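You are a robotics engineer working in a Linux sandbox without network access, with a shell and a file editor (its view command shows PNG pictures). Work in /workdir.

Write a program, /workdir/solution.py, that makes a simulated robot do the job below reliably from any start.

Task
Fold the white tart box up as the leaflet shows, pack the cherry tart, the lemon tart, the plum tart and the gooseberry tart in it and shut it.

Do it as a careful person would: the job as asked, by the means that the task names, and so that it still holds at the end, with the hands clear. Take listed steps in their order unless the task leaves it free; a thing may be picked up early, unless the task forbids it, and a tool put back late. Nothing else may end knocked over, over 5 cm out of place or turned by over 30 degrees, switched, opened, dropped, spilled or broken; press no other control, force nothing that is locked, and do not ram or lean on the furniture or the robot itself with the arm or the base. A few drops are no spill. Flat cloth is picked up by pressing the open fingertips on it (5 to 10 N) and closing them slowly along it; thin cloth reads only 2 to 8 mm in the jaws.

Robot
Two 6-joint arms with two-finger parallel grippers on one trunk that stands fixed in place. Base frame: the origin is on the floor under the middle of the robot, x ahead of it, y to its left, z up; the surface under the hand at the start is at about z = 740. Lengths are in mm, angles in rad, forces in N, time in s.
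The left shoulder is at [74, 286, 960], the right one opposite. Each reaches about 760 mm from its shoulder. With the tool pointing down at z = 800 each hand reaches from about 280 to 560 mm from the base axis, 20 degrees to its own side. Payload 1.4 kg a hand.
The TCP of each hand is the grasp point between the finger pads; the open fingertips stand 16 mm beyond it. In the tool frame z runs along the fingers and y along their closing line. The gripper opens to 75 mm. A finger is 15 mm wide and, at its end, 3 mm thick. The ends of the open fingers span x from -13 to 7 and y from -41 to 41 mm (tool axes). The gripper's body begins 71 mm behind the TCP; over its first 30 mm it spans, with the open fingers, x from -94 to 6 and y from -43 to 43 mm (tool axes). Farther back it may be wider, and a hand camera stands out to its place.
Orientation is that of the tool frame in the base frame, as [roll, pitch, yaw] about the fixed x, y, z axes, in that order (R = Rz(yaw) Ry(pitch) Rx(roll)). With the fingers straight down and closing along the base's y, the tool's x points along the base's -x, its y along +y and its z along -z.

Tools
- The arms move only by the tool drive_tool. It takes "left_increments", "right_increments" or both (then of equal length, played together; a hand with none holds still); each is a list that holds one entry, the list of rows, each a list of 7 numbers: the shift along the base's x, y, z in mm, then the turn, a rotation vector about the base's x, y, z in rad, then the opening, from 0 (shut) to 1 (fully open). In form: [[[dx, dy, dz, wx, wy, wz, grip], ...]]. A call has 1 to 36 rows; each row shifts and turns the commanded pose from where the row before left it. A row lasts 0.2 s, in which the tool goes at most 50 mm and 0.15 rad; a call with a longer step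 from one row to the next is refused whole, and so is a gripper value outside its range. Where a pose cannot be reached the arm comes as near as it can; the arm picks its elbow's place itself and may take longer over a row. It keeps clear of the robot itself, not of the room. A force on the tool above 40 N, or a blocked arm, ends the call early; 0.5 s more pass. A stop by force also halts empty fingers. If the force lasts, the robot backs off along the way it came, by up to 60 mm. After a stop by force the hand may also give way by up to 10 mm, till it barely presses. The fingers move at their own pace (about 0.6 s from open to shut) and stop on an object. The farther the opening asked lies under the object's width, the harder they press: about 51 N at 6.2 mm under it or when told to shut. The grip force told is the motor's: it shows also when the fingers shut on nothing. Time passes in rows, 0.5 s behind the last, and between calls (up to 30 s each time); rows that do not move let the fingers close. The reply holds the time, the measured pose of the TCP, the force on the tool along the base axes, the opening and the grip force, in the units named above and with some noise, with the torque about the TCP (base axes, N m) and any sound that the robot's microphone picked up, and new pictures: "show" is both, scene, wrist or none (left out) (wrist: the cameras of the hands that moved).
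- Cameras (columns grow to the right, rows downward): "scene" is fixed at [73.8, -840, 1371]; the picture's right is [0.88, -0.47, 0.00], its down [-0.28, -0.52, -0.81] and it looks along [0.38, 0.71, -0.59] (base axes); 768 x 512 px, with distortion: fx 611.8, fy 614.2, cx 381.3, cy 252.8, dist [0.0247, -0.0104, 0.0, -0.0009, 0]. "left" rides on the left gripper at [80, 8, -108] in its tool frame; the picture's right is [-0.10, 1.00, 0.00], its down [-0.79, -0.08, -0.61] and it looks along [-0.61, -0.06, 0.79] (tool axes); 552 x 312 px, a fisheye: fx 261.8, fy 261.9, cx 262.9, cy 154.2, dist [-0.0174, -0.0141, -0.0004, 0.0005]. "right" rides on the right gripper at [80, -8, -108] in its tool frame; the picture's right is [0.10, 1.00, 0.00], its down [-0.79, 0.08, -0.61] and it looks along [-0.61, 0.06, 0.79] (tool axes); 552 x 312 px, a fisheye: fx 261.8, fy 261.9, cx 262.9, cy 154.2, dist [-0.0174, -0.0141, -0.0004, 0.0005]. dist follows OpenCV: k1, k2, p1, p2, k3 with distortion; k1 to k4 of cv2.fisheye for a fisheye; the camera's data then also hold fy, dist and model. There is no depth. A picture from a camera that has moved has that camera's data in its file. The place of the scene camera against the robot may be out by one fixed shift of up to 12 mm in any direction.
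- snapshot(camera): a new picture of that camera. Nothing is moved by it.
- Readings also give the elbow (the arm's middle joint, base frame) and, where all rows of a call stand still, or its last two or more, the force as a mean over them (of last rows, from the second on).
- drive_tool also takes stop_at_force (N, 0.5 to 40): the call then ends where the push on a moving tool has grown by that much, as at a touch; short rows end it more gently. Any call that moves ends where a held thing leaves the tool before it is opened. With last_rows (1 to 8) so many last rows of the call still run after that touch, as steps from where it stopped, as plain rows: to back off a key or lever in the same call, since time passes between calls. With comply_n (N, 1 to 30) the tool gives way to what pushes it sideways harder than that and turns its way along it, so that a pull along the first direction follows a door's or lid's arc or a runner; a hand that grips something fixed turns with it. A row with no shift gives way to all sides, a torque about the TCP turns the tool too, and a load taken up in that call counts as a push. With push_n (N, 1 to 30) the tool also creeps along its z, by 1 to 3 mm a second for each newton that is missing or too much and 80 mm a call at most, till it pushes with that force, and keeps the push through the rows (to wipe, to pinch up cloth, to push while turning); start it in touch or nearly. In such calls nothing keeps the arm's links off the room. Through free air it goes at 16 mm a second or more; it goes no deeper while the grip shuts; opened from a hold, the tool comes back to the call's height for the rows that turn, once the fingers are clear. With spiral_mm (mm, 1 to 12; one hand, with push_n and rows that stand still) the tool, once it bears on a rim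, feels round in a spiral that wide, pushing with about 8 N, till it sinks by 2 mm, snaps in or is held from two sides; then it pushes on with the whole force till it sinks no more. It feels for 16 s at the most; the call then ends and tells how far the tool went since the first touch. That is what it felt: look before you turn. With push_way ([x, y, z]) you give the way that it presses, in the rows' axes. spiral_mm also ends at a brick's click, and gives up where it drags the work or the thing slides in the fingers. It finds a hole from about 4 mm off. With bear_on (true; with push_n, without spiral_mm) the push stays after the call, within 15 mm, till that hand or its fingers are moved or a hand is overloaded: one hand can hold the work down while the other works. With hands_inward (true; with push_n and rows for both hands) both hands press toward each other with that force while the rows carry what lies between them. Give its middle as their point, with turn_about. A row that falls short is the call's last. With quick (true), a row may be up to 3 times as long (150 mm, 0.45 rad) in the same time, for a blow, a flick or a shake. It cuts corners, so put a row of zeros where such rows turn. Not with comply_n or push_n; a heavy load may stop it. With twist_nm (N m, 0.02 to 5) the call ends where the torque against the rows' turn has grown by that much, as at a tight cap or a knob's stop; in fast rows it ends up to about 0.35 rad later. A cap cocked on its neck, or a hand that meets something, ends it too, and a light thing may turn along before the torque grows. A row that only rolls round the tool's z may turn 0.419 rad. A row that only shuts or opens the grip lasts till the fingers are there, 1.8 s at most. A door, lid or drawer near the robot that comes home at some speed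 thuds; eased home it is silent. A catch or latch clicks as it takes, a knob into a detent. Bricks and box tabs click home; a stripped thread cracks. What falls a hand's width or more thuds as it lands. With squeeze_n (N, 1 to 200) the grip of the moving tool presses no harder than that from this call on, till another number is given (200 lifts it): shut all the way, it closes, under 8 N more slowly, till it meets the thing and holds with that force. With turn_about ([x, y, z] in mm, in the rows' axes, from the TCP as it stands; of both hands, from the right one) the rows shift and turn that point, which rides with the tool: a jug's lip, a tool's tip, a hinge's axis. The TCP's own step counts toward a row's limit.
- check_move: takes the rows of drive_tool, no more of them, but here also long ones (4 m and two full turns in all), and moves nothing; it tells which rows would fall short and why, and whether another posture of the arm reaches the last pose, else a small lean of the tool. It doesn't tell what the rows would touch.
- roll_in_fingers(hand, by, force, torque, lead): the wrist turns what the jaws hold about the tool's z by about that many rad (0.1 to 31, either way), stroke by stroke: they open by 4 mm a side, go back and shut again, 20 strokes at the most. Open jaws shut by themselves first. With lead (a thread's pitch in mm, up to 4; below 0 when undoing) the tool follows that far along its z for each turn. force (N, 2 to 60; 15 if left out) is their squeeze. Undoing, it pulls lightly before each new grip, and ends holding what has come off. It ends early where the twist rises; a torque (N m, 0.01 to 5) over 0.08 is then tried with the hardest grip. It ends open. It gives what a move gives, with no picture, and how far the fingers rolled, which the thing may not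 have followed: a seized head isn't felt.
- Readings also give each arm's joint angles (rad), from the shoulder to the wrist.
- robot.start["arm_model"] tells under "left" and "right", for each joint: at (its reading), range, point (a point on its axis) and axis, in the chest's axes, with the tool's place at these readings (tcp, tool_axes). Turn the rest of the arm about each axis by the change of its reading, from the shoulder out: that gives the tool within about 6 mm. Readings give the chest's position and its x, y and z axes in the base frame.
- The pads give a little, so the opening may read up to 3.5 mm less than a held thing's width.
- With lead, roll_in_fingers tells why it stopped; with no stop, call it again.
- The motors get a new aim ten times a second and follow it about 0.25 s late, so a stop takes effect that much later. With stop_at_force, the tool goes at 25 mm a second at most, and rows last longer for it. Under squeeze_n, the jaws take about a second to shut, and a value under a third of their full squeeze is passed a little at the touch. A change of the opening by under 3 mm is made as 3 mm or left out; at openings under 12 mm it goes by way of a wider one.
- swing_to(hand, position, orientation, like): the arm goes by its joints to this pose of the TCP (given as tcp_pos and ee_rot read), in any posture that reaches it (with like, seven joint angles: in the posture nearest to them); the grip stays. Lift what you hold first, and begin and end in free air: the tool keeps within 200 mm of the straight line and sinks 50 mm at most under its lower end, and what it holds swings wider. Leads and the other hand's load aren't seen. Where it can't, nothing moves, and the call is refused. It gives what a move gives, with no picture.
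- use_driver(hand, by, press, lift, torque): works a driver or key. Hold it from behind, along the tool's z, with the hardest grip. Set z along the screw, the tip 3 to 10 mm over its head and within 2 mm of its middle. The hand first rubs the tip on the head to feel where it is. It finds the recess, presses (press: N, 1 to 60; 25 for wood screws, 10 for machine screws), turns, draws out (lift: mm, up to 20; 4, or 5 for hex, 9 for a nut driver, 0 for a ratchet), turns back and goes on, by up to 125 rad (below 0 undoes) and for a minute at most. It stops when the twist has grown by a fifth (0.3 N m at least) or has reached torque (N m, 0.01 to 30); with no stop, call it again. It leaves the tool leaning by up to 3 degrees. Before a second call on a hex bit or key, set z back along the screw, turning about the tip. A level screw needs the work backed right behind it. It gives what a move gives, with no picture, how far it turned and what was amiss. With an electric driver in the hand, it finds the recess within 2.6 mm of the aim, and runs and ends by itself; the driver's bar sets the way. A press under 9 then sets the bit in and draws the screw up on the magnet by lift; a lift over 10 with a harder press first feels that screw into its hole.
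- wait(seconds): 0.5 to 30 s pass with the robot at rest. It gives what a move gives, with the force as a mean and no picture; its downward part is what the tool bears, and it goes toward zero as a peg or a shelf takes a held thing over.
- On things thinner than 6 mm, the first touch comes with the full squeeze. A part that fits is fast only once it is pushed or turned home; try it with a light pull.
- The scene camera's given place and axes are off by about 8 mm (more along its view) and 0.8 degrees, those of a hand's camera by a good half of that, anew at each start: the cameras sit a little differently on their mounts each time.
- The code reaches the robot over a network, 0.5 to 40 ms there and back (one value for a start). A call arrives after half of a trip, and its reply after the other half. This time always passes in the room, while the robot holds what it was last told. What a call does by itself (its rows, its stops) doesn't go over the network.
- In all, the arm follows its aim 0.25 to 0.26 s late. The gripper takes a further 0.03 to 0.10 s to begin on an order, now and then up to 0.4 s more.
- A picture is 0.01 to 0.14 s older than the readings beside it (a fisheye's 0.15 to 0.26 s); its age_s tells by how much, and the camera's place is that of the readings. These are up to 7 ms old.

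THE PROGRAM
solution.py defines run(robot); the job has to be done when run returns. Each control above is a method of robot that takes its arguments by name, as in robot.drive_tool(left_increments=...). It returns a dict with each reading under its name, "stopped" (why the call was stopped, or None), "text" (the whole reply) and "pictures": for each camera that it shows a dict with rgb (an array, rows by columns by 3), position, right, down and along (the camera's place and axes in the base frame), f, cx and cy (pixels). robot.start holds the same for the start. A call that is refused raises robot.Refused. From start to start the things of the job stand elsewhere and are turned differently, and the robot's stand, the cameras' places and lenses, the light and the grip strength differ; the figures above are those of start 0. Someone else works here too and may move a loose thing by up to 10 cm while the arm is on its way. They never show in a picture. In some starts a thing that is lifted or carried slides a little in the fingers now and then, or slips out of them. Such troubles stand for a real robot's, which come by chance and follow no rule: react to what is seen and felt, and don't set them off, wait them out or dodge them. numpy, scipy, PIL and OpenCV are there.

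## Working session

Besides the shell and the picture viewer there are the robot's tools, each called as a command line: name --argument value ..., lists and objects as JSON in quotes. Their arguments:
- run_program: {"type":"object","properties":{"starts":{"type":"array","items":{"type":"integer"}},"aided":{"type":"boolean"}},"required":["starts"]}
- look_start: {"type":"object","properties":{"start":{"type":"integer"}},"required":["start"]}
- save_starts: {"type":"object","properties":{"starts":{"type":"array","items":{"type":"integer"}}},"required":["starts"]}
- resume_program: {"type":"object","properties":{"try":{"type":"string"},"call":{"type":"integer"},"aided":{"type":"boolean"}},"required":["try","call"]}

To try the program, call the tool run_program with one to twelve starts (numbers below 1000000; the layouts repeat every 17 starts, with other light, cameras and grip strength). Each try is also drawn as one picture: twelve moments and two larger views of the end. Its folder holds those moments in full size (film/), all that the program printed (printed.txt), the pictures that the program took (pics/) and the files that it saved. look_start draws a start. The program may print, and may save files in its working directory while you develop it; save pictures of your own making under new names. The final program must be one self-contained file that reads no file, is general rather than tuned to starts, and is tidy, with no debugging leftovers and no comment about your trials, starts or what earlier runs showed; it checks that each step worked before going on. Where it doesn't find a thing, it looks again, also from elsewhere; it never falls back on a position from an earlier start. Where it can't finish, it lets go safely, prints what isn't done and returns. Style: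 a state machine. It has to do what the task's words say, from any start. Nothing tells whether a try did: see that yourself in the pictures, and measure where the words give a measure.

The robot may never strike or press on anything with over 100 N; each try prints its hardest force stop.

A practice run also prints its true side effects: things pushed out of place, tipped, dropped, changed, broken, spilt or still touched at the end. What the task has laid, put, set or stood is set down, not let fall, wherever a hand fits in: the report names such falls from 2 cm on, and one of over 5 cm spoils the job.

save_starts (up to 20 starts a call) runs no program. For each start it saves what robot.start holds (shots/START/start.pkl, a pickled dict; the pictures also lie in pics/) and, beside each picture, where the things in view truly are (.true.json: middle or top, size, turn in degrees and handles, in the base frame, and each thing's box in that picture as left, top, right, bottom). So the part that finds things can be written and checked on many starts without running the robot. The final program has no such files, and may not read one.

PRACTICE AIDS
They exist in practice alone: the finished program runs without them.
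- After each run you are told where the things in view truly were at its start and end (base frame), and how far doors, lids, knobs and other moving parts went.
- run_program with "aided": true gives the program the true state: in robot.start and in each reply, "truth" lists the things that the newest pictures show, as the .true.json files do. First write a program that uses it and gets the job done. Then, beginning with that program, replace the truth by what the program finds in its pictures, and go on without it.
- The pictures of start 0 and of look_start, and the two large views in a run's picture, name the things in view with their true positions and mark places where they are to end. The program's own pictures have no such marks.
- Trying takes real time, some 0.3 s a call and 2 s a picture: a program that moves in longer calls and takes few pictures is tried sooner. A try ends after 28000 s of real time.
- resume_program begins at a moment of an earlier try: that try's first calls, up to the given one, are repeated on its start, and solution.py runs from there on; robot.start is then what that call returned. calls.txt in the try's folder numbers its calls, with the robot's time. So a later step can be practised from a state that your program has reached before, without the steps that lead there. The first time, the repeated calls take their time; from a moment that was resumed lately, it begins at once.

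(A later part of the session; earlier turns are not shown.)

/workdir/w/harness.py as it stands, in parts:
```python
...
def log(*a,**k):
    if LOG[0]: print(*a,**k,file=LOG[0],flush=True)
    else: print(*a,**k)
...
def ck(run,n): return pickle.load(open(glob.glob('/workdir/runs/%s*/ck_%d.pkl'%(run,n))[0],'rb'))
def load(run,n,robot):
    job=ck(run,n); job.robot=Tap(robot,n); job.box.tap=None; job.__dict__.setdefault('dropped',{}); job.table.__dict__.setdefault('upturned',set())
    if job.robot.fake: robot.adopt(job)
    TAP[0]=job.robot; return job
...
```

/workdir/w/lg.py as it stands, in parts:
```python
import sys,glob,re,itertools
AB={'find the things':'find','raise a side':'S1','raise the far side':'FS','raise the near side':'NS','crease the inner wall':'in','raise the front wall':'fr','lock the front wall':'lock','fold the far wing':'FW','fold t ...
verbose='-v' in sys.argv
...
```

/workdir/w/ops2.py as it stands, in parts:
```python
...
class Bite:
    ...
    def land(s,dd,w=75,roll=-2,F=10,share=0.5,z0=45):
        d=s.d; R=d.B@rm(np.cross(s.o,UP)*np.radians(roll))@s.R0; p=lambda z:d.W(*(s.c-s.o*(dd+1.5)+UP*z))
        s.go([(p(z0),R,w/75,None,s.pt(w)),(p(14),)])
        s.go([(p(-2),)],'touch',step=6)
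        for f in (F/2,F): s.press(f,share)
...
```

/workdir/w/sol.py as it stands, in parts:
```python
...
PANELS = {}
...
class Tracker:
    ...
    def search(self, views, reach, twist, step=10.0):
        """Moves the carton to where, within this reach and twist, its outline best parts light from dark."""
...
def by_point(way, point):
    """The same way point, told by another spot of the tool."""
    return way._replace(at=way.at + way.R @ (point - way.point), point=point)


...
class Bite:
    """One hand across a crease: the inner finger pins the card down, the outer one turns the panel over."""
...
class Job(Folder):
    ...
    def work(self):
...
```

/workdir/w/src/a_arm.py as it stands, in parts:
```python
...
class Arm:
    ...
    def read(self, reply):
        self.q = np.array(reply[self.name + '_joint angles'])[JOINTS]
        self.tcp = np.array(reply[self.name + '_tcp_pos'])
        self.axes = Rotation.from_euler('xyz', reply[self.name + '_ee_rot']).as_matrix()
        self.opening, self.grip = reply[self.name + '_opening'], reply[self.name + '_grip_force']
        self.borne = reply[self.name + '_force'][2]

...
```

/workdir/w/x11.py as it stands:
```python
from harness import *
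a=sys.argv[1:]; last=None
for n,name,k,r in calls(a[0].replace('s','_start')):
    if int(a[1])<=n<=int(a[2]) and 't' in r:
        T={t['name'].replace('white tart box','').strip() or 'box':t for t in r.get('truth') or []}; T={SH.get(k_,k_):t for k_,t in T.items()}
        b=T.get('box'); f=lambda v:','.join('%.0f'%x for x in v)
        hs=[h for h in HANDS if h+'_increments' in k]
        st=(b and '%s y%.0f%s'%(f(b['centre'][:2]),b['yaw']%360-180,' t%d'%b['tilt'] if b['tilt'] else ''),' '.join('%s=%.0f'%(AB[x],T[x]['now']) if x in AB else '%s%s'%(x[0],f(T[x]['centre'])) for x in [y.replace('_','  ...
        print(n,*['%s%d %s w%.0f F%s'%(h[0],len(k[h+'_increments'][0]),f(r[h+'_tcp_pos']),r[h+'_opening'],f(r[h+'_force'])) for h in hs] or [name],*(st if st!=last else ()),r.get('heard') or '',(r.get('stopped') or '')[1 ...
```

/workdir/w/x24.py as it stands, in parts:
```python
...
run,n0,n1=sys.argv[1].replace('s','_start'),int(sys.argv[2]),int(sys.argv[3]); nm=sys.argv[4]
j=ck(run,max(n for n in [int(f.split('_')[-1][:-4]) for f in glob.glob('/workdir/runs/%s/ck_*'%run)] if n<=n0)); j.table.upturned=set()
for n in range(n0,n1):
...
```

```bash
cd /workdir/w; export OMP_NUM_THREADS=1 OPENBLAS_NUM_THREADS=1; python x11.py 111s129 505 548 near_wing far_wing; cat x26.py; python x26.py 111s129 538; head -12 /workdir/runs/111_start129/log.txt | cut -c1-250; cat src/b_table.py
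```

```text
505 r13 464,-239,753 w74 F-1,1,27 398,-22 y-4 NW=0 FW=6  
506 r19 454,-239,764 w52 F6,-0,16 397,-21 y-5 NW=0 FW=40  
507 r24 470,-239,830 w75 F-0,-1,-0 396,-20 y-5 NW=0 FW=18  
508 r3 472,-232,804 w75 F0,0,0  
510 r1 462,-233,801 w75 F2,0,-1  
511 r2 465,-232,770 w75 F0,-1,1  
512 r1 464,-233,769 w75 F1,0,0  
513 r1 463,-231,769 w75 F1,-1,-1  
514 r1 463,-232,770 w75 F1,1,-0  
515 r10 449,-232,754 w75 F5,-1,20 395,-19 y-6 NW=0 FW=17  
516 r22 435,-228,772 w36 F-1,0,0 383,-14 y-7 NW=0 FW=39  row 22 (right hand): the arm was blocked; the com
517 r23 454,-229,825 w75 F-1,-0,0 386,-12 y-7 NW=0 FW=39  
518 r1 454,-229,825 w75 F-1,-0,0  
519 r1 461,-233,829 w75 F1,0,-0  
520 r1 463,-232,835 w75 F1,-0,-1  
521 r1 462,-232,831 w75 F1,0,-0  
522 r2 446,-232,823 w75 F2,0,-1  
524 r1 444,-226,811 w75 F1,-1,-0  
525 r2 444,-227,772 w75 F-0,-1,1  
526 r1 441,-226,768 w75 F-2,0,0  
527 r1 445,-224,770 w75 F1,-0,-1  
528 r1 446,-226,770 w75 F2,0,-0  
529 r11 430,-226,755 w74 F5,-2,20  
530 r20 390,-222,756 w16 F-3,0,23 386,-12 y-7 NW=0 FW=156  
531 wait  
532 r26 446,-225,831 w74 F-0,-0,-1 386,-12 y-7 NW=0 FW=93  
533 r2 435,-225,823 w74 F0,0,1  
535 r2 434,-225,866 w74 F-0,1,-1  
536 r12 277,-213,869 w74 F1,-1,-0  
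537 r4 276,-213,805 w74 F0,-1,1  
539 r1 272,-214,804 w74 F1,-0,0  
540 r2 273,-214,767 w74 F-0,-0,1  
541 r1 270,-212,767 w74 F1,-0,-1  
542 r13 264,-202,733 w74 F-1,-1,0 271,-41 y53 t57 NW=0 FW=90  
543 r19 277,-200,752 w52 F-6,2,16 235,-41 y43 t32 NW=0 FW=88  
544 r24 271,-213,834 w75 F1,-0,-1 390,-265 y-138 t179  thud, thud 
545 r4 272,-205,807 w75 F0,1,-0  
547 l4 308,402,976 w74 F0,0,-0 r4 272,-205,807 w75 F0,0,-1  
548 l3 308,402,976 w74 F1,-0,0 r3 272,-206,869 w75 F-0,1,-0  
from harness import *
run=sys.argv[1].replace('s','_start'); ims=[]
for n in sys.argv[2:]:
    _,hand,box,pic,T,fresh=pickle.load(open('/workdir/runs/%s/look_%s.pkl'%(run,n),'rb')); im=pic['rgb'].copy(); cv2.putText(im,n,(5,20),0,0.6,(255,0,0),2); ims.append(im)
ims+=[ims[0]*0]*(-len(ims)%2)
cv2.imwrite('m.png',np.vstack([np.hstack(ims[i:i+2]) for i in range(0,len(ims),2)])[...,::-1])
#0 t0 find the things
    #5 l q0.82 (471 -92 y20) d(-8 +1 +0.9)
    #5 r q0.85 (471 -92 y20) d(-7 +3 +0.5)
    #12 r q0.83 (471 -92 y20) d(-5 +2 +1.3)
    #16 r q0.85 (471 -92 y20) d(-6 +1 +1.2)
    #24 l q0.83 (471 -92 y20) d(-12 +7 +2.2)
    #28 l q0.84 (471 -92 y20) d(-13 +7 +2.2)
    #51 find_tarts  c(388 248)d(-24 +10) l(545 348)d(-25 +18) p(410 -445)d(+1 +4) g(718 -428)d(-4 +14)
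#51 t69 raise a side
    goal [378. -10. 740.] edge 290.0 in way []
    room 21 near side(right,-30,180,5,38)
    #55 r q0.83 (471 -92 y20) d(-14 +6 +1.6)


# ---------------------------------------------------------------- the table and the tarts

# Tints are the logarithms of red over green and of green over blue. These are taken from the table's wood.
PASTRY = vec(0.01, 0.2)
FILLINGS = {'cherry': vec(1.2, -0.3), 'lemon': vec(-0.15, 1.0), 'plum': vec(0.45, -0.75), 'gooseberry': vec(-0.43, 0.72)}
TART_RADIUS, TART_HEIGHT, FILLING_HEIGHT = 26.5, 20.0, 17.5
CELL = 6.0


def grid(xs, ys, z):
    return np.dstack([*np.meshgrid(xs, ys, indexing='ij'), np.full((len(xs), len(ys)), z)])


def ring(step, inner, outer, toward=(0, 0)):
    """Weights for the mean over a ring, or over that half of it which lies toward a side."""
    side = np.arange(-round(outer / step) - 1, round(outer / step) + 2) * step
    r = np.hypot(side, side[:, None])
    weight = np.clip((np.minimum(r - inner, outer - r)) / step + 0.5, 0, 1) * (grid(side, side, 0)[..., :2] @ toward >= 0)
    return np.float32(weight / weight.sum())


class Table:
    """What the cameras have shown of the table: bare wood, white things beside the carton, and the tarts' feet."""

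    def __init__(self, box):
        self.box = box
        self.cells = grid(np.arange(170, 830, CELL), np.arange(-660, 661, CELL), TABLE)
        self.bare, self.white = np.zeros((2, *self.cells.shape[:2]), bool)
        self.jumps, self.pairs = np.zeros((2, len(self.cells) - 2))
        self.edge = self.cells[0, 0, 0]
        self.wood = {}
        self.tarts, self.packed = {}, {}
        self.upturned = set()

    def in_slots(self):
        return {name: self.box.at(spot) for name, spot in self.packed.items()}

    def feet(self):
        """The feet of all tarts whose place is known, loose or packed."""
        return {**self.tarts, **self.in_slots()}

    def tint(self, hand, view):
        if hand not in self.wood:
            self.wood[hand] = np.median(view.tint[(view.card < 0.05) & (view.hidden == 0)], 0)
        return view.tint - self.wood[hand]

    def pixels(self, hand, view, spots):
        axes, eye = self.box.camera(hand)
        return view.project((spots - eye) @ axes)

    def chart(self, hand, view):
        pixels, tint = self.pixels(hand, view, self.cells), self.tint(hand, view)
        clear = view.sample(view.hidden, pixels, 1) < 0.1
        red, yellow = (view.sample(cv2.blur(tint[..., k], (3, 3)), pixels) for k in (0, 1))
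        carton = np.zeros(clear.shape, np.uint8)
        for outline in self.box.outlines():
            cv2.fillConvexPoly(carton, np.int32((outline - self.cells[0, 0])[:, 1::-1] / CELL + 0.5), 1)
        clear &= cv2.dilate(carton, np.ones((7, 7))) == 0
        wood = clear & (np.abs(red - 0.8 * yellow) < 0.2) & (red + yellow > -0.4)
        self.bare |= wood
        self.white |= cv2.morphologyEx(np.uint8(clear & (view.sample(view.card, pixels) > 0.7)),
                                       cv2.MORPH_OPEN, np.ones((3, 3))) > 0
        self.trace_edge(wood[2:] & clear[:-2], np.hypot(red[2:] - red[:-2], yellow[2:] - yellow[:-2]) > 0.1)

    def trace_edge(self, pairs, jumps):
        """The table's near edge is the line across it along which the tint jumps from that of wood to another."""
        self.pairs += pairs.sum(1)
        self.jumps += (pairs & jumps).sum(1)
        x = self.cells[1:-1, 0, 0]
        share = self.jumps / (self.pairs + 60) * (x < 360)
        self.edge = x[share.argmax() if share.max() > 0.45 else 0]

    def from_leaflet(self, spots):
        """How far spots are from the leaflet, which leans back from its foot."""
        foot = self.white & ~self.bare & (self.cells[..., 0] > 450) & (np.abs(self.cells[..., 1]) < 450)
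        away = cv2.distanceTransform(np.uint8(~foot), cv2.DIST_L2, 5) * CELL
        below = (spots - self.cells[0, 0]) @ np.array([[0, 1], [1, 0], [0, -0.4]]) / CELL
        return View.sample(away, below.reshape(1, -1, 2), 500).reshape(spots.shape[:-1])

    def free_spots(self, margin):
        bare = cv2.morphologyEx(np.uint8(self.bare), cv2.MORPH_CLOSE, np.ones((11, 11))) & ~self.white
        bare[self.cells[..., 0] <= self.edge] = 0
        return self.cells[cv2.distanceTransform(np.pad(bare, 1), cv2.DIST_L2, 5)[1:-1, 1:-1] * CELL > margin]

    def match(self, hand, view, name, around, reach):
        """The foot of the best likeness of a tart within reach of a place and at its height, and how good it is."""
        step = 1.5 if reach < 200 else 2.5
        side = np.arange(-reach - 30, reach + 31, step)
        upright = name in FILLINGS and name not in self.upturned
        top = (FILLING_HEIGHT if upright else TART_HEIGHT) * Z
        spots = grid(around[0] + side, around[1] + side, around[2]) + top
        pixels = self.pixels(hand, view, spots)
        mean = lambda image, *shape: cv2.filter2D(view.sample(image, pixels), -1, ring(step, *shape),
                                                  borderType=cv2.BORDER_CONSTANT)
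        if upright:
            filling, pastry = self.colours(hand, view, name)
            score = ((mean(filling, 11, 20) - mean(filling, 20.5, 29) - 0.3 * mean(filling, -9, 4))
                     * (2 * mean(pastry, 21.5, 25)).clip(0, 1))
        else:
            grey = np.clip(-self.tint(hand, view).sum(2) / self.wood[hand].sum() / 0.3 - 1, 0, 1)
            foil, ray = grey * np.clip((view.light - 0.3) / 0.15, 0, 1), around - self.box.camera(hand)[1]
            outline = max(21.5, 28 + TART_HEIGHT * np.hypot(*ray[:2]) / ray[2])
            score = (mean(foil, -9, 20) - mean(foil, outline, outline + 5.5, ray[:2]) - 1.5 * mean(grey, 36, 46)
                     - 2 * (1 - mean(1 - view.hidden, 20, 32, ray[:2])))
        best = np.unravel_index(np.argmax(score), score.shape)
        return spots[best] - top, score[best]

    def colours(self, hand, view, name):
        """How much each pixel looks like a tart's filling, and whether it could be pastry."""
        tint, colour = self.tint(hand, view) - PASTRY, FILLINGS[name] - PASTRY
        along, aside = (tint @ (c / (colour @ colour)) for c in (colour, colour[::-1] * (1, -1)))
        nearest = tint @ unit(colour) >= np.max([tint @ unit(c - PASTRY) for c in FILLINGS.values()], 0)
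        return (nearest * np.clip((along - 1.2 * np.abs(aside) - 0.15) / 0.45, 0, 1),
                (np.abs(tint[..., 0]) < 0.25) & (tint[..., 1] > -0.3))
```

```bash
cd /workdir/w; export OMP_NUM_THREADS=1 OPENBLAS_NUM_THREADS=1; cat harness.py; cat src/a_arm.py | sed -n 60,229p
```

```text
import sys,os,pickle,time,copy,glob,traceback
sys.path.insert(0,'/workdir/w'); exec(open('/workdir/w/build.py').read())
import sol
from sol import *
np.set_printoptions(suppress=True,precision=1,linewidth=220)
SH={'right side':'near side','left side':'far side','right front ear':'near front ear','left front ear':'far front ear','right back ear':'near back ear','left back ear':'far back ear','front wall':'front','wall top':'rim','inner wall':'inner','back wall':'back','lid':'lid','right lid wing':'near wing','left lid wing':'far wing','lid flap':'flap'}
AB={n:''.join(w[0] for w in n.split()).upper() if ' ' in n else n[:2] for n in PANELS}
LOG=[None]
def log(*a,**k):
    if LOG[0]: print(*a,**k,file=LOG[0],flush=True)
    else: print(*a,**k)
class Tap:
    mute=()
    def __init__(s,robot,n=0):
        s.robot=robot; s.start=robot.start; s.Refused=robot.Refused; s.n=n; s.T={}; s.fresh=set(); s.fake=type(robot).__name__=='Fake'; s.t=0
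        s.f=open('tap.pkl','wb'); s.note('start',{},robot.start)
        if not s.fake: LOG[0]=open('log.txt','w')
    def note(s,name,k,r):
        if r.get('truth'): s.fresh=set()
        for t in r.get('truth') or []:
            n=t['name'].replace('white tart box','').strip() or 'box'; n=SH.get(n,n); s.T[n]=t; s.fresh.add(n)
        pickle.dump((s.n,name,k,{a:b for a,b in r.items() if a!='pictures'}),s.f); s.f.flush(); s.r=r; s.t=r.get('t',s.t)
        ex=[l for l in r.get('text','').split('\n') if l and not l.startswith(('t:','left_','right_','chest','left joints','right joints','pictures','stops so far','stopped in'))]
        if name=='drive_tool' and (ex or r.get('stopped')): log('    #%d >>'%s.n,r.get('stopped') or '',' | '.join(ex)[:200])
    def __getattr__(s,name):
        f=getattr(s.robot,name)
        def call(**k):
            s.n+=1; r=f(**k); s.note(name,k,r); return r
        return call
    def true(s,box=None,tol=0):
        b=s.T.get('box'); o=''
        if b:
            y=(b['yaw'])%360-180; c=np.array(b['centre'][:2])-turn(Z,y)[:2,1]*1.8
            o='(%.0f %.0f y%d%s)'%(*c,y,' tilt%d'%b['tilt'] if b['tilt'] else '')
        if box is not None: o+=' d(%+.0f %+.0f %+.1f)'%(*(box.origin[:2]-c),box.yaw-y) if b else ' est(%.0f %.0f %.1f)'%(*box.origin[:2],box.yaw)
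        last=s.__dict__.setdefault('shown',{})
        for n in list(PANELS)[1:]:
            t=s.T[n]['now'] if n in s.fresh else None; e=box[n] if box is not None else t or 0
            if abs(e-last.get(n,(0,0))[0])>3 or t is not None and (abs(t-last.get(n,(0,0))[1])>3 or abs(t-e)>5) or tol<0 and abs(e)>2:
                o+=' %s=%s'%(AB[n],'?' if t is None else '%.0f'%t)+('/%.0f'%e if box is not None else '')+('!' if t is not None and abs(t-e)>7 else ''); last[n]=e,e if t is None else t
        return o
    def peek(s,box=None,tag=''):
        s.snapshot(camera='scene'); log('    #%d %s'%(s.n,tag),s.true(box))
def save(job,tap):
    if tap.fake: return
    job.robot=None; pickle.dump(job,open('ck_%d.pkl'%tap.n,'wb')); job.robot=tap
def ck(run,n): return pickle.load(open(glob.glob('/workdir/runs/%s*/ck_%d.pkl'%(run,n))[0],'rb'))
def load(run,n,robot):
    job=ck(run,n); job.robot=Tap(robot,n); job.box.tap=None; job.__dict__.setdefault('dropped',{}); job.table.__dict__.setdefault('upturned',set())
    if job.robot.fake: robot.adopt(job)
    TAP[0]=job.robot; return job
def fresh(robot):
    TAP[0]=Tap(robot); return Job(TAP[0])
TAP=[None]
def calls(run):
    f=open(glob.glob('/workdir/runs/%s*/tap.pkl'%run)[0] if not os.path.exists('/workdir/runs/%s/tap.pkl'%run) else '/workdir/runs/%s/tap.pkl'%run,'rb')
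    while True:
        try: yield pickle.load(f)
        except EOFError: return
def wrap(cls,name):
    def deco(f):
        old=getattr(cls,name); setattr(cls,name,lambda s,*a,**k:f(old,s,*a,**k))
    return deco
@wrap(Rig,'view')
def _(old,j,hand):
    v=old(j,hand); t=j.robot
    if not t.fake: pickle.dump((t.n,hand,j.box,t.r['pictures'][hand],dict(t.T),set(t.fresh)),open('look_%d.pkl'%t.n,'wb'))
    return v
SHARES=[]
@wrap(Tracker,'trial')
def _(old,b,*a):
    r=old(b,*a); SHARES.append(r[:2]); return r
@wrap(Tracker,'see_carton')
def _(old,b,hand,view,*a):
    SHARES.clear(); r=old(b,hand,view,*a)
    if TAP[0]: log('    #%d %s %s%s'%(TAP[0].n,hand[0],'q' if r else 'FAIL','/'.join('%.2f'%x[0] for x in (SHARES if len(SHARES)<8 else [max(SHARES,key=lambda x:x[1]),SHARES[0],SHARES[1]]))),TAP[0].true(b))
    return r
@wrap(Worker,'accept')
def _(old,j,options,enough):
    seen=[]
    def spy():
        for g in options: g=list(g); seen.extend(g); yield g
    try: r=old(j,spy(),enough)
    except Upset: log('    NO PLAN'); raise
    fmt=lambda p:'%s%s'%(getattr(p,'name',''),tuple(round(x) if isinstance(x,float) else x for x in p.variant))
    log('    room %.0f'%max(x[0] for x in seen),*[fmt(p).replace("'","").replace(', ',',') for p in (r if isinstance(r,tuple) else [r])]); return r
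def tarts(j):
    T=j.robot.T; o=''
    for n,f in j.table.feet().items():
        t=T.get(n+' tart'); o+=' %s%s'%(n[0].upper() if n in j.table.packed else n[0]+'~'*(n in j.table.upturned),'(%.0f %.0f)'%tuple(f[:2]))
        if t and n+' tart' in j.robot.fresh:
            o+='d(%+.0f %+.0f)'%tuple(f[:2]-t['centre'][:2])+(' tilt%d'%t['tilt'] if t['tilt'] else '')
            if j.in_carton(f) and 'box' in T: o+='in(%.0f %.0f z%.0f)'%tuple((vec(*t['centre'])-T['box']['centre'])@turn(Z,T['box']['yaw']-180)+(0,1.8,0))
    return o
for nm in ('find_tarts','spot_tart','count_packed'):
    @wrap(Worker,nm)
    def _(old,j,*a,nm=nm,**k):
        try: return old(j,*a,**k)
        finally: log('    #%d %s'%(j.robot.n,nm),tarts(j))
@wrap(Folder,'grip_point')
def _(old,j,hand,view):
    r=old(j,hand,view); log('    grip',r,'w%.1f'%j.arms[hand].opening); return r
@wrap(Worker,'carry')
def _(old,j,hand,goal):
    f=j.follow; seen=[]
    j.follow=lambda p,**k:(seen.append(p),f(p,**k))[1]
    try: r=old(j,hand,goal)
    finally: del j.follow
    log('    carry',*(['(%.0f %.0f %.0f)'%tuple((w.at-j.box.origin)@j.box.R) for w in seen[0][hand][1:-1]] if seen else ['NO ROUTE'])); return r
STOP=[99]
@wrap(Job,'advance')
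def _(old,j):
    if j.stage>=STOP[0]: raise Trouble('dev stop')
    save(j,j.robot); log('#%d t%.0f %s'%(j.robot.n,j.robot.t,j.next_state()[0]))
    if j.stage==1 and not j.tries['raise a side']: log('    goal',j.goal,'edge',j.table.edge,'in way',j.in_the_way(j.goal))
    old(j)
@wrap(Worker,'withdraw')
def _(old,j):
    e=sys.exc_info()
    if e[0]: log('    UPSET in',' < '.join(f.name for f in traceback.extract_tb(e[2])[::-1][:4]))
    old(j)
def finish(j):
    t=j.robot; save(j,t)
    if not t.fake:
        j.park('right'); j.go({'left':j.lookout('left',*j.box.at(0,70,0)[:2],-30,5)}); t.snapshot(camera='left'); log('END #%d t%.0f'%(t.n,t.t),t.true(j.box,-1)); j.park('left')
def start_no(): return int(os.getcwd().split('start')[-1])
def angles(t,cams=('left',),tag=''):
    for c in cams: t.snapshot(camera=c)
    log('    #%d %s'%(t.n,tag),' '.join('%s=%.0f'%(AB[n],t.T[n]['now']) for n in ('front','rim','inner','near side','far side','near front ear','far front ear') if n in t.fresh))
    """Tool axes: fingers down and camera toward -x at zero; pitch leans the hand to the camera's side."""
    return turn(Z, yaw) @ turn(X, roll) @ turn(Y, 180 - pitch)


def other(hand):
    return HANDS[hand == 'left']


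# ---------------------------------------------------------------- the arms

JOINTS = [0, 1, 3, 4, 5, 6]
SERVO = vec(80, 80, 80, 10, 10, 10) * 1000
FLEX = vec(0.05, 0.05, 0.12, 0.07, 0.07, 0.1) / SERVO
FRICTION = vec(3.5, 12, 7.5, 6.5, 7.5, 5.5) / 1000
LEVER = vec(1.5, 2, 1.5, 1, 1, 0.5)
SHOULDER, UPPER, FORE, WRIST, ELBOW_SET = 20.0, 264.0, 252.24, 74.0, 0.2402
WRIST_IN_TOOL = vec(-44.05, 0, -166.3)
OPEN, AJAR = 75.0, 30.0
TIP = vec(0, 0, 16)
PALM = vec(-94, 0, -62)

# Spheres that wrap a hand and forearm: link, centre, radius, and the way they ride with the fingers.
HULL = np.array(
    [(0, x, s * y, z, r, s * ride) for s in (-1, 1) for x, y, z, r, ride in (
        (-3, 2, 10, 7, 1), (-7, 6, -18, 11, 1), (-5, 14, -46, 12, 1), (-35, 8, -42, 12, 1),
        (-90, 25, -62, 7, -1), (2, 33, -76, 6, 1), (-50, 44, -86, 8, 0), (-92, 33, -82, 9, 0))]
    + [(0, -44, 0, -100, 28, 0), (0, -43, 0, -159, 32, 0), (0, 88, 0, -124, 15, 0), (0, 40, 0, -125, 9, 0),
       (1, 72, 0, 0, 32, 0), (1, 13, 0, 4, 31, 0), (2, 0, 8, 8, 48, 0), (2, 0, 70, 50, 31, 0),
       (3, 0, 9, -14, 49, 0), (3, 0, 0, -95, 32, 0), (3, 0, 0, -170, 30, 0)])
HULL_LINK, HULL_RADIUS = HULL[:, 0].astype(int), HULL[:, 4]

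Way = namedtuple('Way', 'at R opening force point', defaults=(np.zeros(3), TIP))
Way.__doc__ = 'The tool with axes R, its own spot `point` at `at`, exerting `force` there.'


class Arm:
    """One arm: its kinematics, what is known of its errors, and what it was last told."""

    def __init__(self, name, start):
        self.name = name
        self.side = 1 if name == 'left' else -1
        self.root = vec(60, 300 * self.side, 960)
        self.limits = np.array(start['arm_model'][name]['range'])[JOINTS]
        self.errors = np.zeros(18)
        self.holding = None
        self.read(start)
        self.let_go()

    def read(self, reply):
        self.q = np.array(reply[self.name + '_joint angles'])[JOINTS]
        self.tcp = np.array(reply[self.name + '_tcp_pos'])
        self.axes = Rotation.from_euler('xyz', reply[self.name + '_ee_rot']).as_matrix()
        self.opening, self.grip = reply[self.name + '_opening'], reply[self.name + '_grip_force']
        self.borne = reply[self.name + '_force'][2]

    def let_go(self):
        """Takes the present readings as the command, as the robot does after a stop."""
        self.command = self.tcp, self.axes
        self.aim = self.q.copy()
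        self.lead = np.zeros(6)
        self.torque = np.zeros(6)
        self.force = np.zeros(3)
        self.asked = min(self.opening, OPEN)

    @property
    def offset(self):
        return self.errors[:6] + self.errors[6:12]

    def true_joints(self):
        return self.q + self.offset - FLEX * self.torque

    def told(self, q, torque):
        """The joint angles to ask for, so that the joints stand at q under these torques."""
        return q - self.offset + (FLEX + 1 / SERVO) * torque

    def forward(self, q):
        """The TCP, the tool's axes, and a point on and the direction of each joint's axis."""
        s = self.side
        out = vec(np.cos(q[0]), -s * np.sin(q[0]), 0)
        across = vec(-out[1], out[0], 0)
        link = lambda a: np.sin(a) * out + np.cos(a) * Z
        shoulder = self.root + SHOULDER * out
        elbow = shoulder + UPPER * link(q[1])
        cuff = elbow + FORE * link(q[1] + q[2] - ELBOW_SET)
        lean = q[1] + q[2] + q[3]
        wrist = cuff + WRIST * link(lean)
        n = link(lean + np.pi / 2)
        z = np.sin(q[4]) * link(lean) - s * np.cos(q[4]) * across
        m = np.cos(q[4]) * s * link(lean) + np.sin(q[4]) * across
        c6, s6 = np.cos(q[5]), s * np.sin(q[5])
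        R = np.array([c6 * n - s6 * m, s6 * n + c6 * m, z]).T
        return (wrist - R @ WRIST_IN_TOOL, R, np.array([self.root, shoulder, elbow, cuff, wrist, wrist]),
                np.array([-s * Z, across, across, across, -s * n, -s * z]))

    def inverse(self, tcp, R):
        """The joint angles for a pose, and the reach that is left over."""
        s = self.side
        w = tcp + R @ WRIST_IN_TOOL - self.root
        a = np.arctan2(w[1], w[0])
        out, across, z = vec(np.cos(a), np.sin(a), 0), vec(-np.sin(a), np.cos(a), 0), R[:, 2]
        lean = np.arctan2(z @ out, z[2]) % (2 * np.pi)
        n = np.cos(lean) * out - np.sin(lean) * Z
        r, h = w @ out - SHOULDER - WRIST * np.sin(lean), w[2] - WRIST * np.cos(lean)
        d = np.hypot(r, h)
        bend = np.arccos(np.clip((d * d - UPPER ** 2 - FORE ** 2) / (2 * UPPER * FORE), -1, 1))
        up = np.arctan2(r, h) - np.arctan2(FORE * np.sin(bend), UPPER + FORE * np.cos(bend))
        q = vec(-s * a, up, bend + ELBOW_SET, lean - up - bend - ELBOW_SET,
                np.arccos(np.clip(-s * z @ across, -1, 1)), s * np.arctan2(n @ R[:, 1], n @ R[:, 0]))
        return q, UPPER + FORE - d

    def solve(self, way):
        """True joint angles and joint torques for a way point, and how far it is from being out of reach.

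        A nearly stretched arm follows its orders badly, and one that is told far beyond what it touches stops.
        """
        q, spare = self.inverse(way.at - way.R @ way.point, way.R)
        torque = np.zeros(6)
        if np.any(way.force):
            _, _, points, axes = self.forward(q)
            torque = np.cross(axes, way.at - points) @ way.force
        told = self.told(q, torque)
        low, high = np.minimum(told, q - self.offset + 0.03), np.maximum(told, q - self.offset - 0.03)
        room = min(*200 * (low - self.limits[:, 0]), *200 * (self.limits[:, 1] - high), 60 * (low[2] - ELBOW_SET - 0.2))
        return q, torque, min(room + min(spare, 0), 100 * (0.52 - np.linalg.norm(torque / SERVO * LEVER)))

    def links(self, q):
        """Origins and axes of the tool, the wrist, the cuff and the forearm."""
        tcp, R, points, axes = self.forward(q)
        pairs = ((self.side * axes[4], R[:, 2]), (axes[3], unit(points[4] - points[3])),
                 (axes[3], unit(points[3] - points[2])))
        return points[[0, 4, 3, 3]] + np.outer([1, 0, 0, 0], tcp - points[0]), \
            np.array([R] + [np.array([x, np.cross(z, x), z]).T for x, z in pairs])

    def hull(self, q, opening):
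        origins, frames = self.links(q)
        centres = HULL[:, 1:4] + np.outer(HULL[:, 5], Y) * opening / 2
        return origins[HULL_LINK] + np.einsum('nij,nj->ni', frames[HULL_LINK], centres)

    def here(self, point=TIP):
        """The way point that the arm is holding."""
        tcp, R = self.forward(self.aim + self.offset)[:2]
        return Way(tcp + R @ point, R, self.asked, self.force, point)

    def shortfall(self, way):
        """How far the tool is from a way point, and the further force that would take it there."""
        tcp, R, points, axes = self.forward(self.true_joints())
        miss = way.at - tcp - R @ way.point
        J = np.cross(axes, way.at - points)
        return miss, np.linalg.solve(J.T @ (J * (FLEX + 1 / SERVO)[:, None]), miss)

    def row(self, way):
        """The drive row that takes the arm on to a way point, with friction and give allowed for."""
        q, self.torque, _ = self.solve(way)
        aim = q - self.offset
        self.lead = np.clip(self.lead + 8 * (aim - self.aim), -FRICTION, FRICTION)
        self.aim, self.force, self.asked = aim, way.force, 0 if self.holding else way.opening
        tcp, R = self.forward(self.told(q, self.torque) + self.lead)[:2]
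        row = [*(tcp - self.command[0]), *rotvec(R @ self.command[1].T), np.clip(self.asked / OPEN, 0, 1)]
        self.command = tcp, R
        return np.array(row)

    def correct(self):
        """Makes up for what the joints fell short of their aim in free air; gives the miss at the fingertips."""
        miss = self.aim - self.q
        wrong = np.abs(miss) > 0.0015
        overshot = np.where(miss * self.lead < 0, 0.4 * miss.clip(-0.008, 0.008), 0)
        self.command = self.forward(self.aim + self.lead - (miss - overshot) * wrong)[:2]
        self.lead = np.where(wrong, np.sign(miss) * FRICTION, self.lead)
        (a, A), (b, B) = self.forward(self.aim)[:2], self.forward(self.q)[:2]
        return np.linalg.norm(a - b + (A - B) @ TIP)
```

View /workdir/w/m.png

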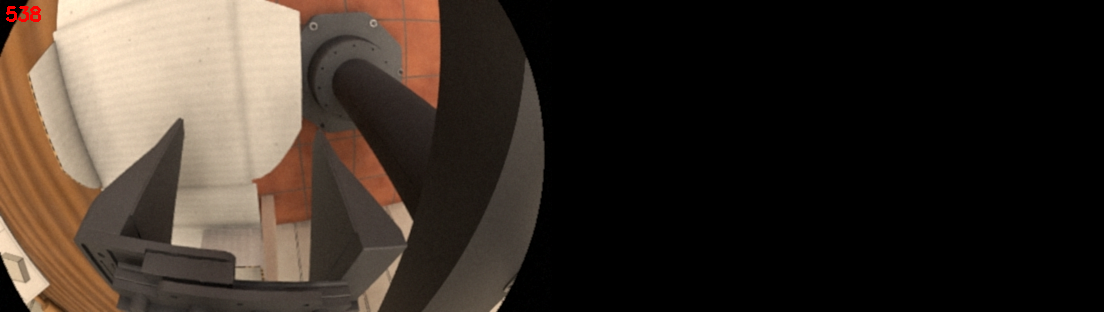

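```bash
cd /workdir/w; export OMP_NUM_THREADS=1 OPENBLAS_NUM_THREADS=1; cat > x34.py <<'E'
from harness import *
j=ck('111_start129',544)
print(j.table.edge, j.box.origin, j.box.yaw, [ (n,PANELS[n].length,PANELS[n].hinge) for n in ('near wing','near side')])
_,hand,box,pic,T,fresh=pickle.load(open('/workdir/runs/111_start129/look_538.pkl','rb'))
print(T.keys()); print(T['box'])
for b in (box,j.box):
  p=Bite(b,'near wing','right',-208,0,-5,38); w=p.land[-1]; print(b.origin,b.yaw,w.at,w.point, w.at-w.R@w.point, by_point(w,w.point*(1,1/0.7,1)).at, p.work[15].at)
x=j.table.cells[1:-1,0,0]; s=j.table.jumps/(j.table.pairs+60)
print([(a,round(b,2)) for a,b in zip(x,s) if 260<a<340])
import re
for f in sorted(glob.glob('/workdir/runs/1[01]?_start*/log.txt')):
    t=open(f).read(); m=re.search(r'goal \[(.*?)\] edge (\S+)',t); S=int(f.split('start')[1].split('/')[0])
    if m and S%17 in (10,11):
        d=re.findall(r'd\((\S+) (\S+) (\S+)\)',t[:t.index('goal')].split('find_tarts')[0])[-1]
        print(f,S%17,m.groups(),d)
E
python x34.py; sed -n 1,58p src/a_arm.py
```

```text
290.0 [371.3  -8.4 739.7] -4.272528021544478 [('near wing', np.float64(43.8), array([ -77.5, -292. ,    0. ])), ('near side', np.float64(52.099999999999994), array([-81.5,  85. ,   0. ]))]
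dict_keys(['box', 'cherry tart', 'inside', 'lemon tart', 'plum tart', 'gooseberry tart', 'near front ear', 'inner', 'rim', 'front', 'near side', 'near back ear', 'far front ear', 'near wing', 'back', 'far side', 'lid', 'flap', 'far wing', 'far back ear'])
{'name': 'white tart box', 'centre': [386.0, -12.0, 742.0], 'size': [163.0, 173.0, 3.0], 'yaw': 173.0, 'tilt': 0, 'foot_top_z': [740.0, 743.0]}
[370.2  -8.6 739.7] -4.133783743505424 [ 295.2 -209.6  741.9] [-10.  -27.3  16. ] [ 265.6 -211.2  756.7] [ 306.5 -212.5  742.7] [ 306.5 -212.5  742.7]
"""Folds the white tart box, packs the four tarts in it and shuts it.

Lengths are in mm, forces in N, joint angles in rad; tool and fold angles are in degrees.
"""
import contextlib
import copy
import functools
import itertools
from collections import Counter, namedtuple

import cv2
import numpy as np
from scipy.spatial.distance import cdist
from scipy.spatial.transform import Rotation

X, Y, Z = np.eye(3)
TABLE = 740.0
HANDS = ('left', 'right')


class Trouble(Exception):
    """The job cannot go on."""


class Upset(Exception):
    """Things are not as the step in hand took them to be."""


# ---------------------------------------------------------------- geometry

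def vec(*v):
    return np.array(v, float)


def unit(v):
    return v / (np.linalg.norm(v, axis=-1, keepdims=True) + 1e-12)


def sin(deg):
    return np.sin(np.radians(deg))


def cos(deg):
    return np.cos(np.radians(deg))


def rot(w):
    return cv2.Rodrigues(np.array(w, float))[0]


def turn(axis, deg):
    return rot(axis * np.radians(deg))


def rotvec(R):
    return Rotation.from_matrix(R).as_rotvec()

Traceback (most recent call last):
  File "/workdir/w/x34.py", line 7, in <module>
    p=Bite(b,'near wing','right',-208,0,-5,38); w=p.land[-1]; print(b.origin,b.yaw,w.at,w.point, w.at-w.R@w.point, by_point(w,w.point*(1,1/0.7,1)).at, p.work[15].at)
                                                                                                                                                       ~~~~~~^^^^
IndexError: list index out of range
```

```bash
cd /workdir/w; export OMP_NUM_THREADS=1 OPENBLAS_NUM_THREADS=1; cat > x34.py <<'E'
from harness import *
import re
for f in sorted(glob.glob('/workdir/runs/*_start*/log.txt')):
    t=open(f).read(); m=re.search(r'goal \[(.*?)\] edge (\S+)',t); S=int(f.split('start')[1].split('/')[0])
    if m and float(m.group(2))>255:
        d=re.findall(r'd\((\S+) (\S+) (\S+)\)',t[:t.index('goal')].split('find_tarts')[0])
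        e=re.findall(r'd\((\S+) (\S+) (\S+)\)',t[t.find('fold the near wing'):])[:1]
        run=f.split('/')[3]
        try:
            n=sorted(int(x.split('ck_')[1][:-4]) for x in glob.glob('/workdir/runs/%s/ck_*'%run))[1]
            j=ck(run,n); x=j.table.cells[1:-1,0,0]; s=j.table.jumps/(j.table.pairs+60); p=' '.join('%d:%.2f'%(a,b) for a,b in zip(x,s) if abs(a-j.table.edge)<32)
        except Exception as ex: p=str(ex)
        print(run,S%17,m.groups(),d[-1:],e,p)
E
python x34.py | sort -k2,2n | cut -c1-260; ls /workdir/shots | head -50 | tr '\n' ' '; cat src/b_see.py | sed -n 1,60p
```

```text
080_start4 4 ('380.   5. 740.', '266.0') [('+8', '-9', '-0.7')] [('+10', '-12', '-1.5')] 'Table' object has no attribute 'jumps'
092_start21 4 ('380.   5. 740.', '260.0') [('+9', '-8', '-0.6')] [('+9', '-10', '-1.3')] 'Table' object has no attribute 'jumps'
093_start21 4 ('380.   5. 740.', '278.0') [('+9', '-9', '-0.8')] [] 248:0.25 254:0.13 260:0.18 266:0.49 272:0.62 278:0.73 284:0.51 290:0.18 296:0.01 302:0.02 308:0.00
098_start21 4 ('380.   5. 740.', '278.0') [('+8', '-8', '-0.7')] [('+10', '-11', '-1.7')] 248:0.23 254:0.14 260:0.18 266:0.52 272:0.68 278:0.70 284:0.45 290:0.14 296:0.01 302:0.01 308:0.01
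103_start106 4 ('380.   5. 740.', '278.0') [('+9', '-9', '-1.0')] [('+7', '-11', '-1.4')] 248:0.22 254:0.12 260:0.34 266:0.47 272:0.59 278:0.77 284:0.54 290:0.25 296:0.06 302:0.02 308:0.01
080_start5 5 ('380.   5. 740.', '260.0') [('-0', '+13', '+2.1')] [] 'Table' object has no attribute 'jumps'
087_start22 5 ('380.   5. 740.', '260.0') [('+2', '+13', '+1.9')] [('+4', '+9', '+2.5')] 'Table' object has no attribute 'jumps'
093_start22 5 ('380.   5. 740.', '260.0') [('+1', '+12', '+1.7')] [] 230:0.00 236:0.18 242:0.25 248:0.56 254:0.71 260:0.74 266:0.60 272:0.51 278:0.32 284:0.22 290:0.11
087_start24 7 ('380.   5. 740.', '260.0') [('+7', '-2', '-0.6')] [('+3', '-5', '-1.6')] 'Table' object has no attribute 'jumps'
092_start41 7 ('380.   5. 740.', '260.0') [('+3', '-4', '-0.2')] [('+6', '-8', '-1.7')] 'Table' object has no attribute 'jumps'
093_start24 7 ('380.   5. 740.', '266.0') [('+5', '-4', '-0.6')] [('+3', '-6', '-1.0')] 236:0.24 242:0.40 248:0.34 254:0.18 260:0.42 266:0.78 272:0.75 278:0.58 284:0.24 290:0.01 296:0.01
098_start24 7 ('380.   5. 740.', '266.0') [('+6', '-1', '-0.6')] [('+9', '-0', '-1.2')] 236:0.17 242:0.42 248:0.37 254:0.19 260:0.41 266:0.83 272:0.73 278:0.47 284:0.30 290:0.01 296:0.01
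103_start109 7 ('380.   5. 740.', '272.0') [('+2', '-7', '-0.4')] [('+6', '-7', '-0.9')] 242:0.43 248:0.26 254:0.16 260:0.34 266:0.66 272:0.81 278:0.65 284:0.11 290:0.02 296:0.02 302:0.02
080_start10 10 ('380. -10. 740.', '296.0') [('-14', '+3', '+1.3')] [('-13', '+8', '+1.7')] 'Table' object has no attribute 'jumps'
087_start27 10 ('380. -10. 740.', '272.0') [('-10', '+4', '+1.2')] [] 'Table' object has no attribute 'jumps'
092_start44 10 ('380. -10. 740.', '260.0') [('-11', '+4', '+1.4')] [('-12', '+9', '+2.1')] 'Table' object has no attribute 'jumps'
093_start27 10 ('408. -25. 740.', '320.0') [('-5', '+1', '+0.0')] [('-13', '+9', '+1.4')] 290:0.08 296:0.14 302:0.14 308:0.68 314:0.75 320:0.84 326:0.38 332:0.00 338:0.01 344:0.00 350:0.00
093_start44 10 ('384. -10. 740.', '296.0') [('-10', '+6', '+1.7')] [('-11', '+12', '+2.2')] 266:0.27 272:0.29 278:0.31 284:0.37 290:0.54 296:0.67 302:0.62 308:0.39 314:0.27 320:0.30 326:0.22
098_start10 10 ('396. -25. 740.', '308.0') [('-9', '+3', '+0.7')] [('-13', '+10', '+2.4')] 278:0.21 284:0.26 290:0.15 296:0.33 302:0.67 308:0.81 314:0.73 320:0.41 326:0.15 332:0.05 338:0.01
103_start112 10 ('384. -10. 740.', '296.0') [('-12', '+1', '+1.8')] [('-12', '+8', '+1.4')] 266:0.28 272:0.28 278:0.34 284:0.50 290:0.69 296:0.73 302:0.54 308:0.33 314:0.27 320:0.27 326:0.21
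111_start112 10 ('383. -10. 740.', '284.0') [('-15', '+8', '+2.6')] [('-11', '+9', '+2.3')] 254:0.13 260:0.14 266:0.23 272:0.47 278:0.62 284:0.64 290:0.58 296:0.38 302:0.23 308:0.13 314:0.20
111_start129 10 ('378. -10. 740.', '290.0') [('-13', '+7', '+2.2')] [('-15', '+5', '+2.7')] 260:0.25 266:0.31 272:0.31 278:0.50 284:0.65 290:0.72 296:0.52 302:0.30 308:0.21 314:0.24 320:0.28
079_start11 11 ('391.   5. 740.', '314.0') [('+6', '+7', '+0.4')] [] 'Table' object has no attribute 'jumps'
092_start28 11 ('380.   5. 740.', '302.0') [('+6', '+2', '-0.2')] [('+9', '+4', '+0.9')] 'Table' object has no attribute 'jumps'
093_start28 11 ('414.   5. 740.', '326.0') [('+6', '+1', '-0.2')] [('+13', '+2', '+1.0')] 296:0.11 302:0.24 308:0.39 314:0.73 320:0.79 326:0.83 332:0.50 338:0.11 344:0.01 350:0.00 356:0.00
093_start45 11 ('408.   5. 740.', '320.0') [('+4', '+3', '-0.1')] [] 290:0.14 296:0.12 302:0.31 308:0.36 314:0.66 320:0.83 326:0.75 332:0.34 338:0.11 344:0.00 350:0.01
098_start28 11 ('414.   5. 740.', '326.0') [('+6', '+3', '-0.0')] [('+13', '+5', '+0.6')] 296:0.14 302:0.23 308:0.39 314:0.76 320:0.82 326:0.83 332:0.55 338:0.12 344:0.00 350:0.00 356:0.00
098_start45 11 ('408.   5. 740.', '320.0') [('+4', '+3', '-0.1')] [('+9', '+5', '+1.4')] 290:0.10 296:0.13 302:0.29 308:0.35 314:0.66 320:0.81 326:0.70 332:0.33 338:0.11 344:0.00 350:0.00
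103_start113 11 ('408.   5. 740.', '320.0') [('+7', '+5', '-0.0')] [('+11', '+6', '+1.2')] 290:0.12 296:0.11 302:0.18 308:0.35 314:0.73 320:0.79 326:0.78 332:0.43 338:0.10 344:0.00 350:0.00
111_start113 11 ('414.   5. 740.', '326.0') [('+6', '+4', '+0.5')] [('+8', '+5', '+2.1')] 296:0.08 302:0.13 308:0.28 314:0.58 320:0.75 326:0.83 332:0.46 338:0.14 344:0.03 350:0.00 356:0.00
111_start130 11 ('414.   5. 740.', '326.0') [('+8', '+1', '-0.2')] [('+9', '+4', '+0.9')] 296:0.08 302:0.06 308:0.19 314:0.59 320:0.66 326:0.87 332:0.71 338:0.16 344:0.00 350:0.00 356:0.00
080_start12 12 ('380.   5. 740.', '260.0') [('-6', '+1', '+0.7')] [] 'Table' object has no attribute 'jumps'
093_start29 12 ('380.   5. 740.', '266.0') [('-7', '-2', '+0.6')] [('-7', '-2', '-0.4')] 236:0.00 242:0.30 248:0.39 254:0.35 260:0.75 266:0.85 272:0.50 278:0.02 284:0.02 290:0.01 296:0.04
098_start29 12 ('380. -10. 740.', '266.0') [('-7', '-2', '+0.6')] [('-5', '-1', '+0.2')] 236:0.01 242:0.27 248:0.39 254:0.43 260:0.76 266:0.84 272:0.53 278:0.03 284:0.02 290:0.01 296:0.04
103_start114 12 ('380. -10. 740.', '266.0') [('-6', '-3', '+0.3')] [('-2', '-4', '-0.3')] 236:0.03 242:0.31 248:0.39 254:0.26 260:0.75 266:0.89 272:0.62 278:0.04 284:0.02 290:0.01 296:0.03
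0 1 10 11 12 13 14 15 16 2 3 4 5 6 7 8 9 

# ---------------------------------------------------------------- the carton

CARD = 3.0


def mirrored(half):
    return half + [(-u, v) for u, v in half[::-1]]


def blank():
    """Each panel's parent, the way it points from its crease, and its outline in the flat blank.

    The carton's frame has its origin in the middle of the floor, u across it and v toward the front wall.
    """
    panels = {
        'floor': (None, (0, 0), mirrored([(81.5, -84.8), (81.5, 88.2)])),
        'front': ('floor', (0, 1), mirrored([(81, 88.2), (81, 139.2)])),
        'rim': ('front', (0, 1), mirrored([(80, 139.2), (80, 146.3)])),
        'inner': ('rim', (0, 1), mirrored([(79.5, 146.3), (77, 196.5), (61.5, 196.5), (60, 199.6),
                                           (29.5, 199.6), (28, 196.5)])),
        'back': ('floor', (0, -1), mirrored([(81, -84.8), (81, -135.8)])),
        'lid': ('back', (0, -1), mirrored([(77.5, -135.8), (77.5, -298.8)])),
        'flap': ('lid', (0, -1), mirrored([(73, -298.8), (61.3, -342.3)]))}
    for name, s in (('near', -1), ('far', 1)):
        side = name + ' side'
        for part, parent, out, outline in (
                (' side', 'floor', (s, 0), [(81.5, 85), (133.6, 85), (133.6, -81.3), (81.5, -81.3)]),
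                (' front ear', side, (0, 1), [(84, 85), (84, 145.5), (122.3, 145.5), (132, 126), (132, 85)]),
                (' back ear', side, (0, -1), [(84, -81.3), (84, -139.3), (122, -139.3), (131.7, -119), (131.7, -81.3)]),
                (' wing', 'lid', (s, 0), [(77.5, -292), (121.3, -275.3), (121.3, -189), (110, -168), (101, -156.5),
                                          (92, -147.5), (84, -143.3), (77.5, -141.5)])):
            panels[name + part] = parent, out, [(s * u, v) for u, v in outline]
    return panels


class Panel:
    def __init__(self, name, parent, out, outline):
        self.name, self.index, self.parent = name, INDEX[name], INDEX.get(parent)
        self.outline = np.c_[outline, np.zeros(len(outline))]
        self.out = vec(*out, 0)
        self.hinge = self.outline[0]
        self.axis = np.cross(self.out, Z)
        self.length = ((self.outline - self.hinge) @ self.out).max()
        self.chain = {self.index} | (PANELS[parent].chain if parent else set())

    def holds(self, spots):
        a = self.outline[:, None]
        b = np.roll(a, -1, 0)
        u, v = spots[:, 0], spots[:, 1]
        cut = a[..., 0] + (v - a[..., 1]) * (b[..., 0] - a[..., 0]) / (b[..., 1] - a[..., 1] + 1e-12)
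        return (((a[..., 1] > v) != (b[..., 1] > v)) & (u < cut)).sum(0) % 2 == 1


INDEX = {name: i for i, name in enumerate(blank())}
PANELS = {}
for _name, _spec in blank().items():
    PANELS[_name] = Panel(_name, *_spec)
FOLDS = list(PANELS.values())[1:]
```

```bash
cd /workdir/w; export OMP_NUM_THREADS=1 OPENBLAS_NUM_THREADS=1; sed -n '/^class View/,/^class Tracker/p' src/b_see.py | head -50; sed -n '/def view/,/^$/p' src/c_move.py; ls /workdir/runs/111_start129/look_[0-9].pkl /workdir/runs/111_start129/look_[0-9][0-9].pkl | xargs -n1 basename | tr '\n' ' '
```

```text
class View:
    """A picture from a hand's fisheye camera; `spheres` wrap what may hide the carton, in the camera's frame."""

    def __init__(self, picture, spheres):
        self.rgb = picture['rgb']
        self.focal, self.centre = vec(picture['f'], picture['fy']), vec(picture['cx'], picture['cy'])
        self.dist = picture['dist']
        log = np.log(cv2.GaussianBlur(self.rgb.astype(np.float32), (0, 0), 0.7) + 4)
        self.tint = log[..., :2] - log[..., 1:]
        lum, warm, red = log.mean(2), self.tint.sum(2), self.tint[..., 0]
        bright = lum > np.percentile(lum, 88)
        lum = lum - np.median(lum[bright])
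        warm, red = (a - np.percentile(a[bright], 30) for a in (warm, red))
        self.light, self.blue = np.exp(lum), np.exp(lum - warm / 2)
        self.card = np.clip((0.52 - warm) / 0.25, 0, 1) * np.clip((lum + 1.35) / 0.3, 0, 1)
        rays = self.rays(np.dstack(np.meshgrid(np.arange(lum.shape[1]), np.arange(lum.shape[0]))))
        covered = lambda more: (rays @ spheres[:, :3].T > np.sqrt(
            ((spheres[:, :3] ** 2).sum(1) - (spheres[:, 3] + more) ** 2).clip(0))).any(2)
        dark = ((lum < -0.6) & covered(14) | (lum < -1.35)) & (warm < 0.3) & (red < 0.4) | covered(-3)
        dark = cv2.morphologyEx(np.uint8(dark), cv2.MORPH_OPEN, np.ones((5, 5)))
        self.hidden = np.float32(cv2.dilate(dark, np.ones((7, 7))))

    def spread(self, angle):
        k, a = self.dist, np.minimum(angle * angle, 2.6)
        return 1 + a * (k[0] + a * (k[1] + a * (k[2] + a * k[3])))

    def project(self, c):
        r = np.hypot(c[..., 0], c[..., 1]) + 1e-9
        angle = np.arctan2(r, c[..., 2])
        return c[..., :2] * (angle * self.spread(angle) / r)[..., None] * self.focal + self.centre

    def rays(self, pixels):
        m = (pixels - self.centre) / self.focal
        angle = r = np.linalg.norm(m, axis=-1, keepdims=True) + 1e-9
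        for _ in range(8):
            angle = r / self.spread(angle)
        return np.concatenate([m * np.sin(angle) / r, np.cos(angle)], -1)

    @staticmethod
    def sample(image, pixels, outside=0):
        if not pixels.size:
            return np.zeros(pixels.shape[:-1])
        grid = np.float32(pixels).reshape(-1, pixels.shape[-2], 2)
        return cv2.remap(np.float32(image), grid, None, cv2.INTER_LINEAR,
                         borderValue=outside).reshape(pixels.shape[:-1])

    def finger_end(self, guess):
        """The pixel of a dark fingertip's end, if it stands against something light."""
        x0, y0 = int(guess[0]) - 30, int(guess[1]) - 32
        patch = cv2.resize(np.float32(self.rgb[y0:y0 + 75, x0:x0 + 60, 0]), None, fx=4, fy=4,
    def view(self, hand):
        view = View(self.robot.snapshot(camera=hand)['pictures'][hand], self.box.screens(hand, self.table.in_slots().values()))
        self.box.forget_play(hand)
        self.box.see_fingers(hand, view)
        return view

look_12.pkl look_16.pkl look_24.pkl look_28.pkl look_32.pkl look_33.pkl look_37.pkl look_38.pkl look_4.pkl look_42.pkl look_43.pkl look_47.pkl look_48.pkl look_5.pkl look_55.pkl look_67.pkl look_77.pkl look_84.pkl look_95.pkl 
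```

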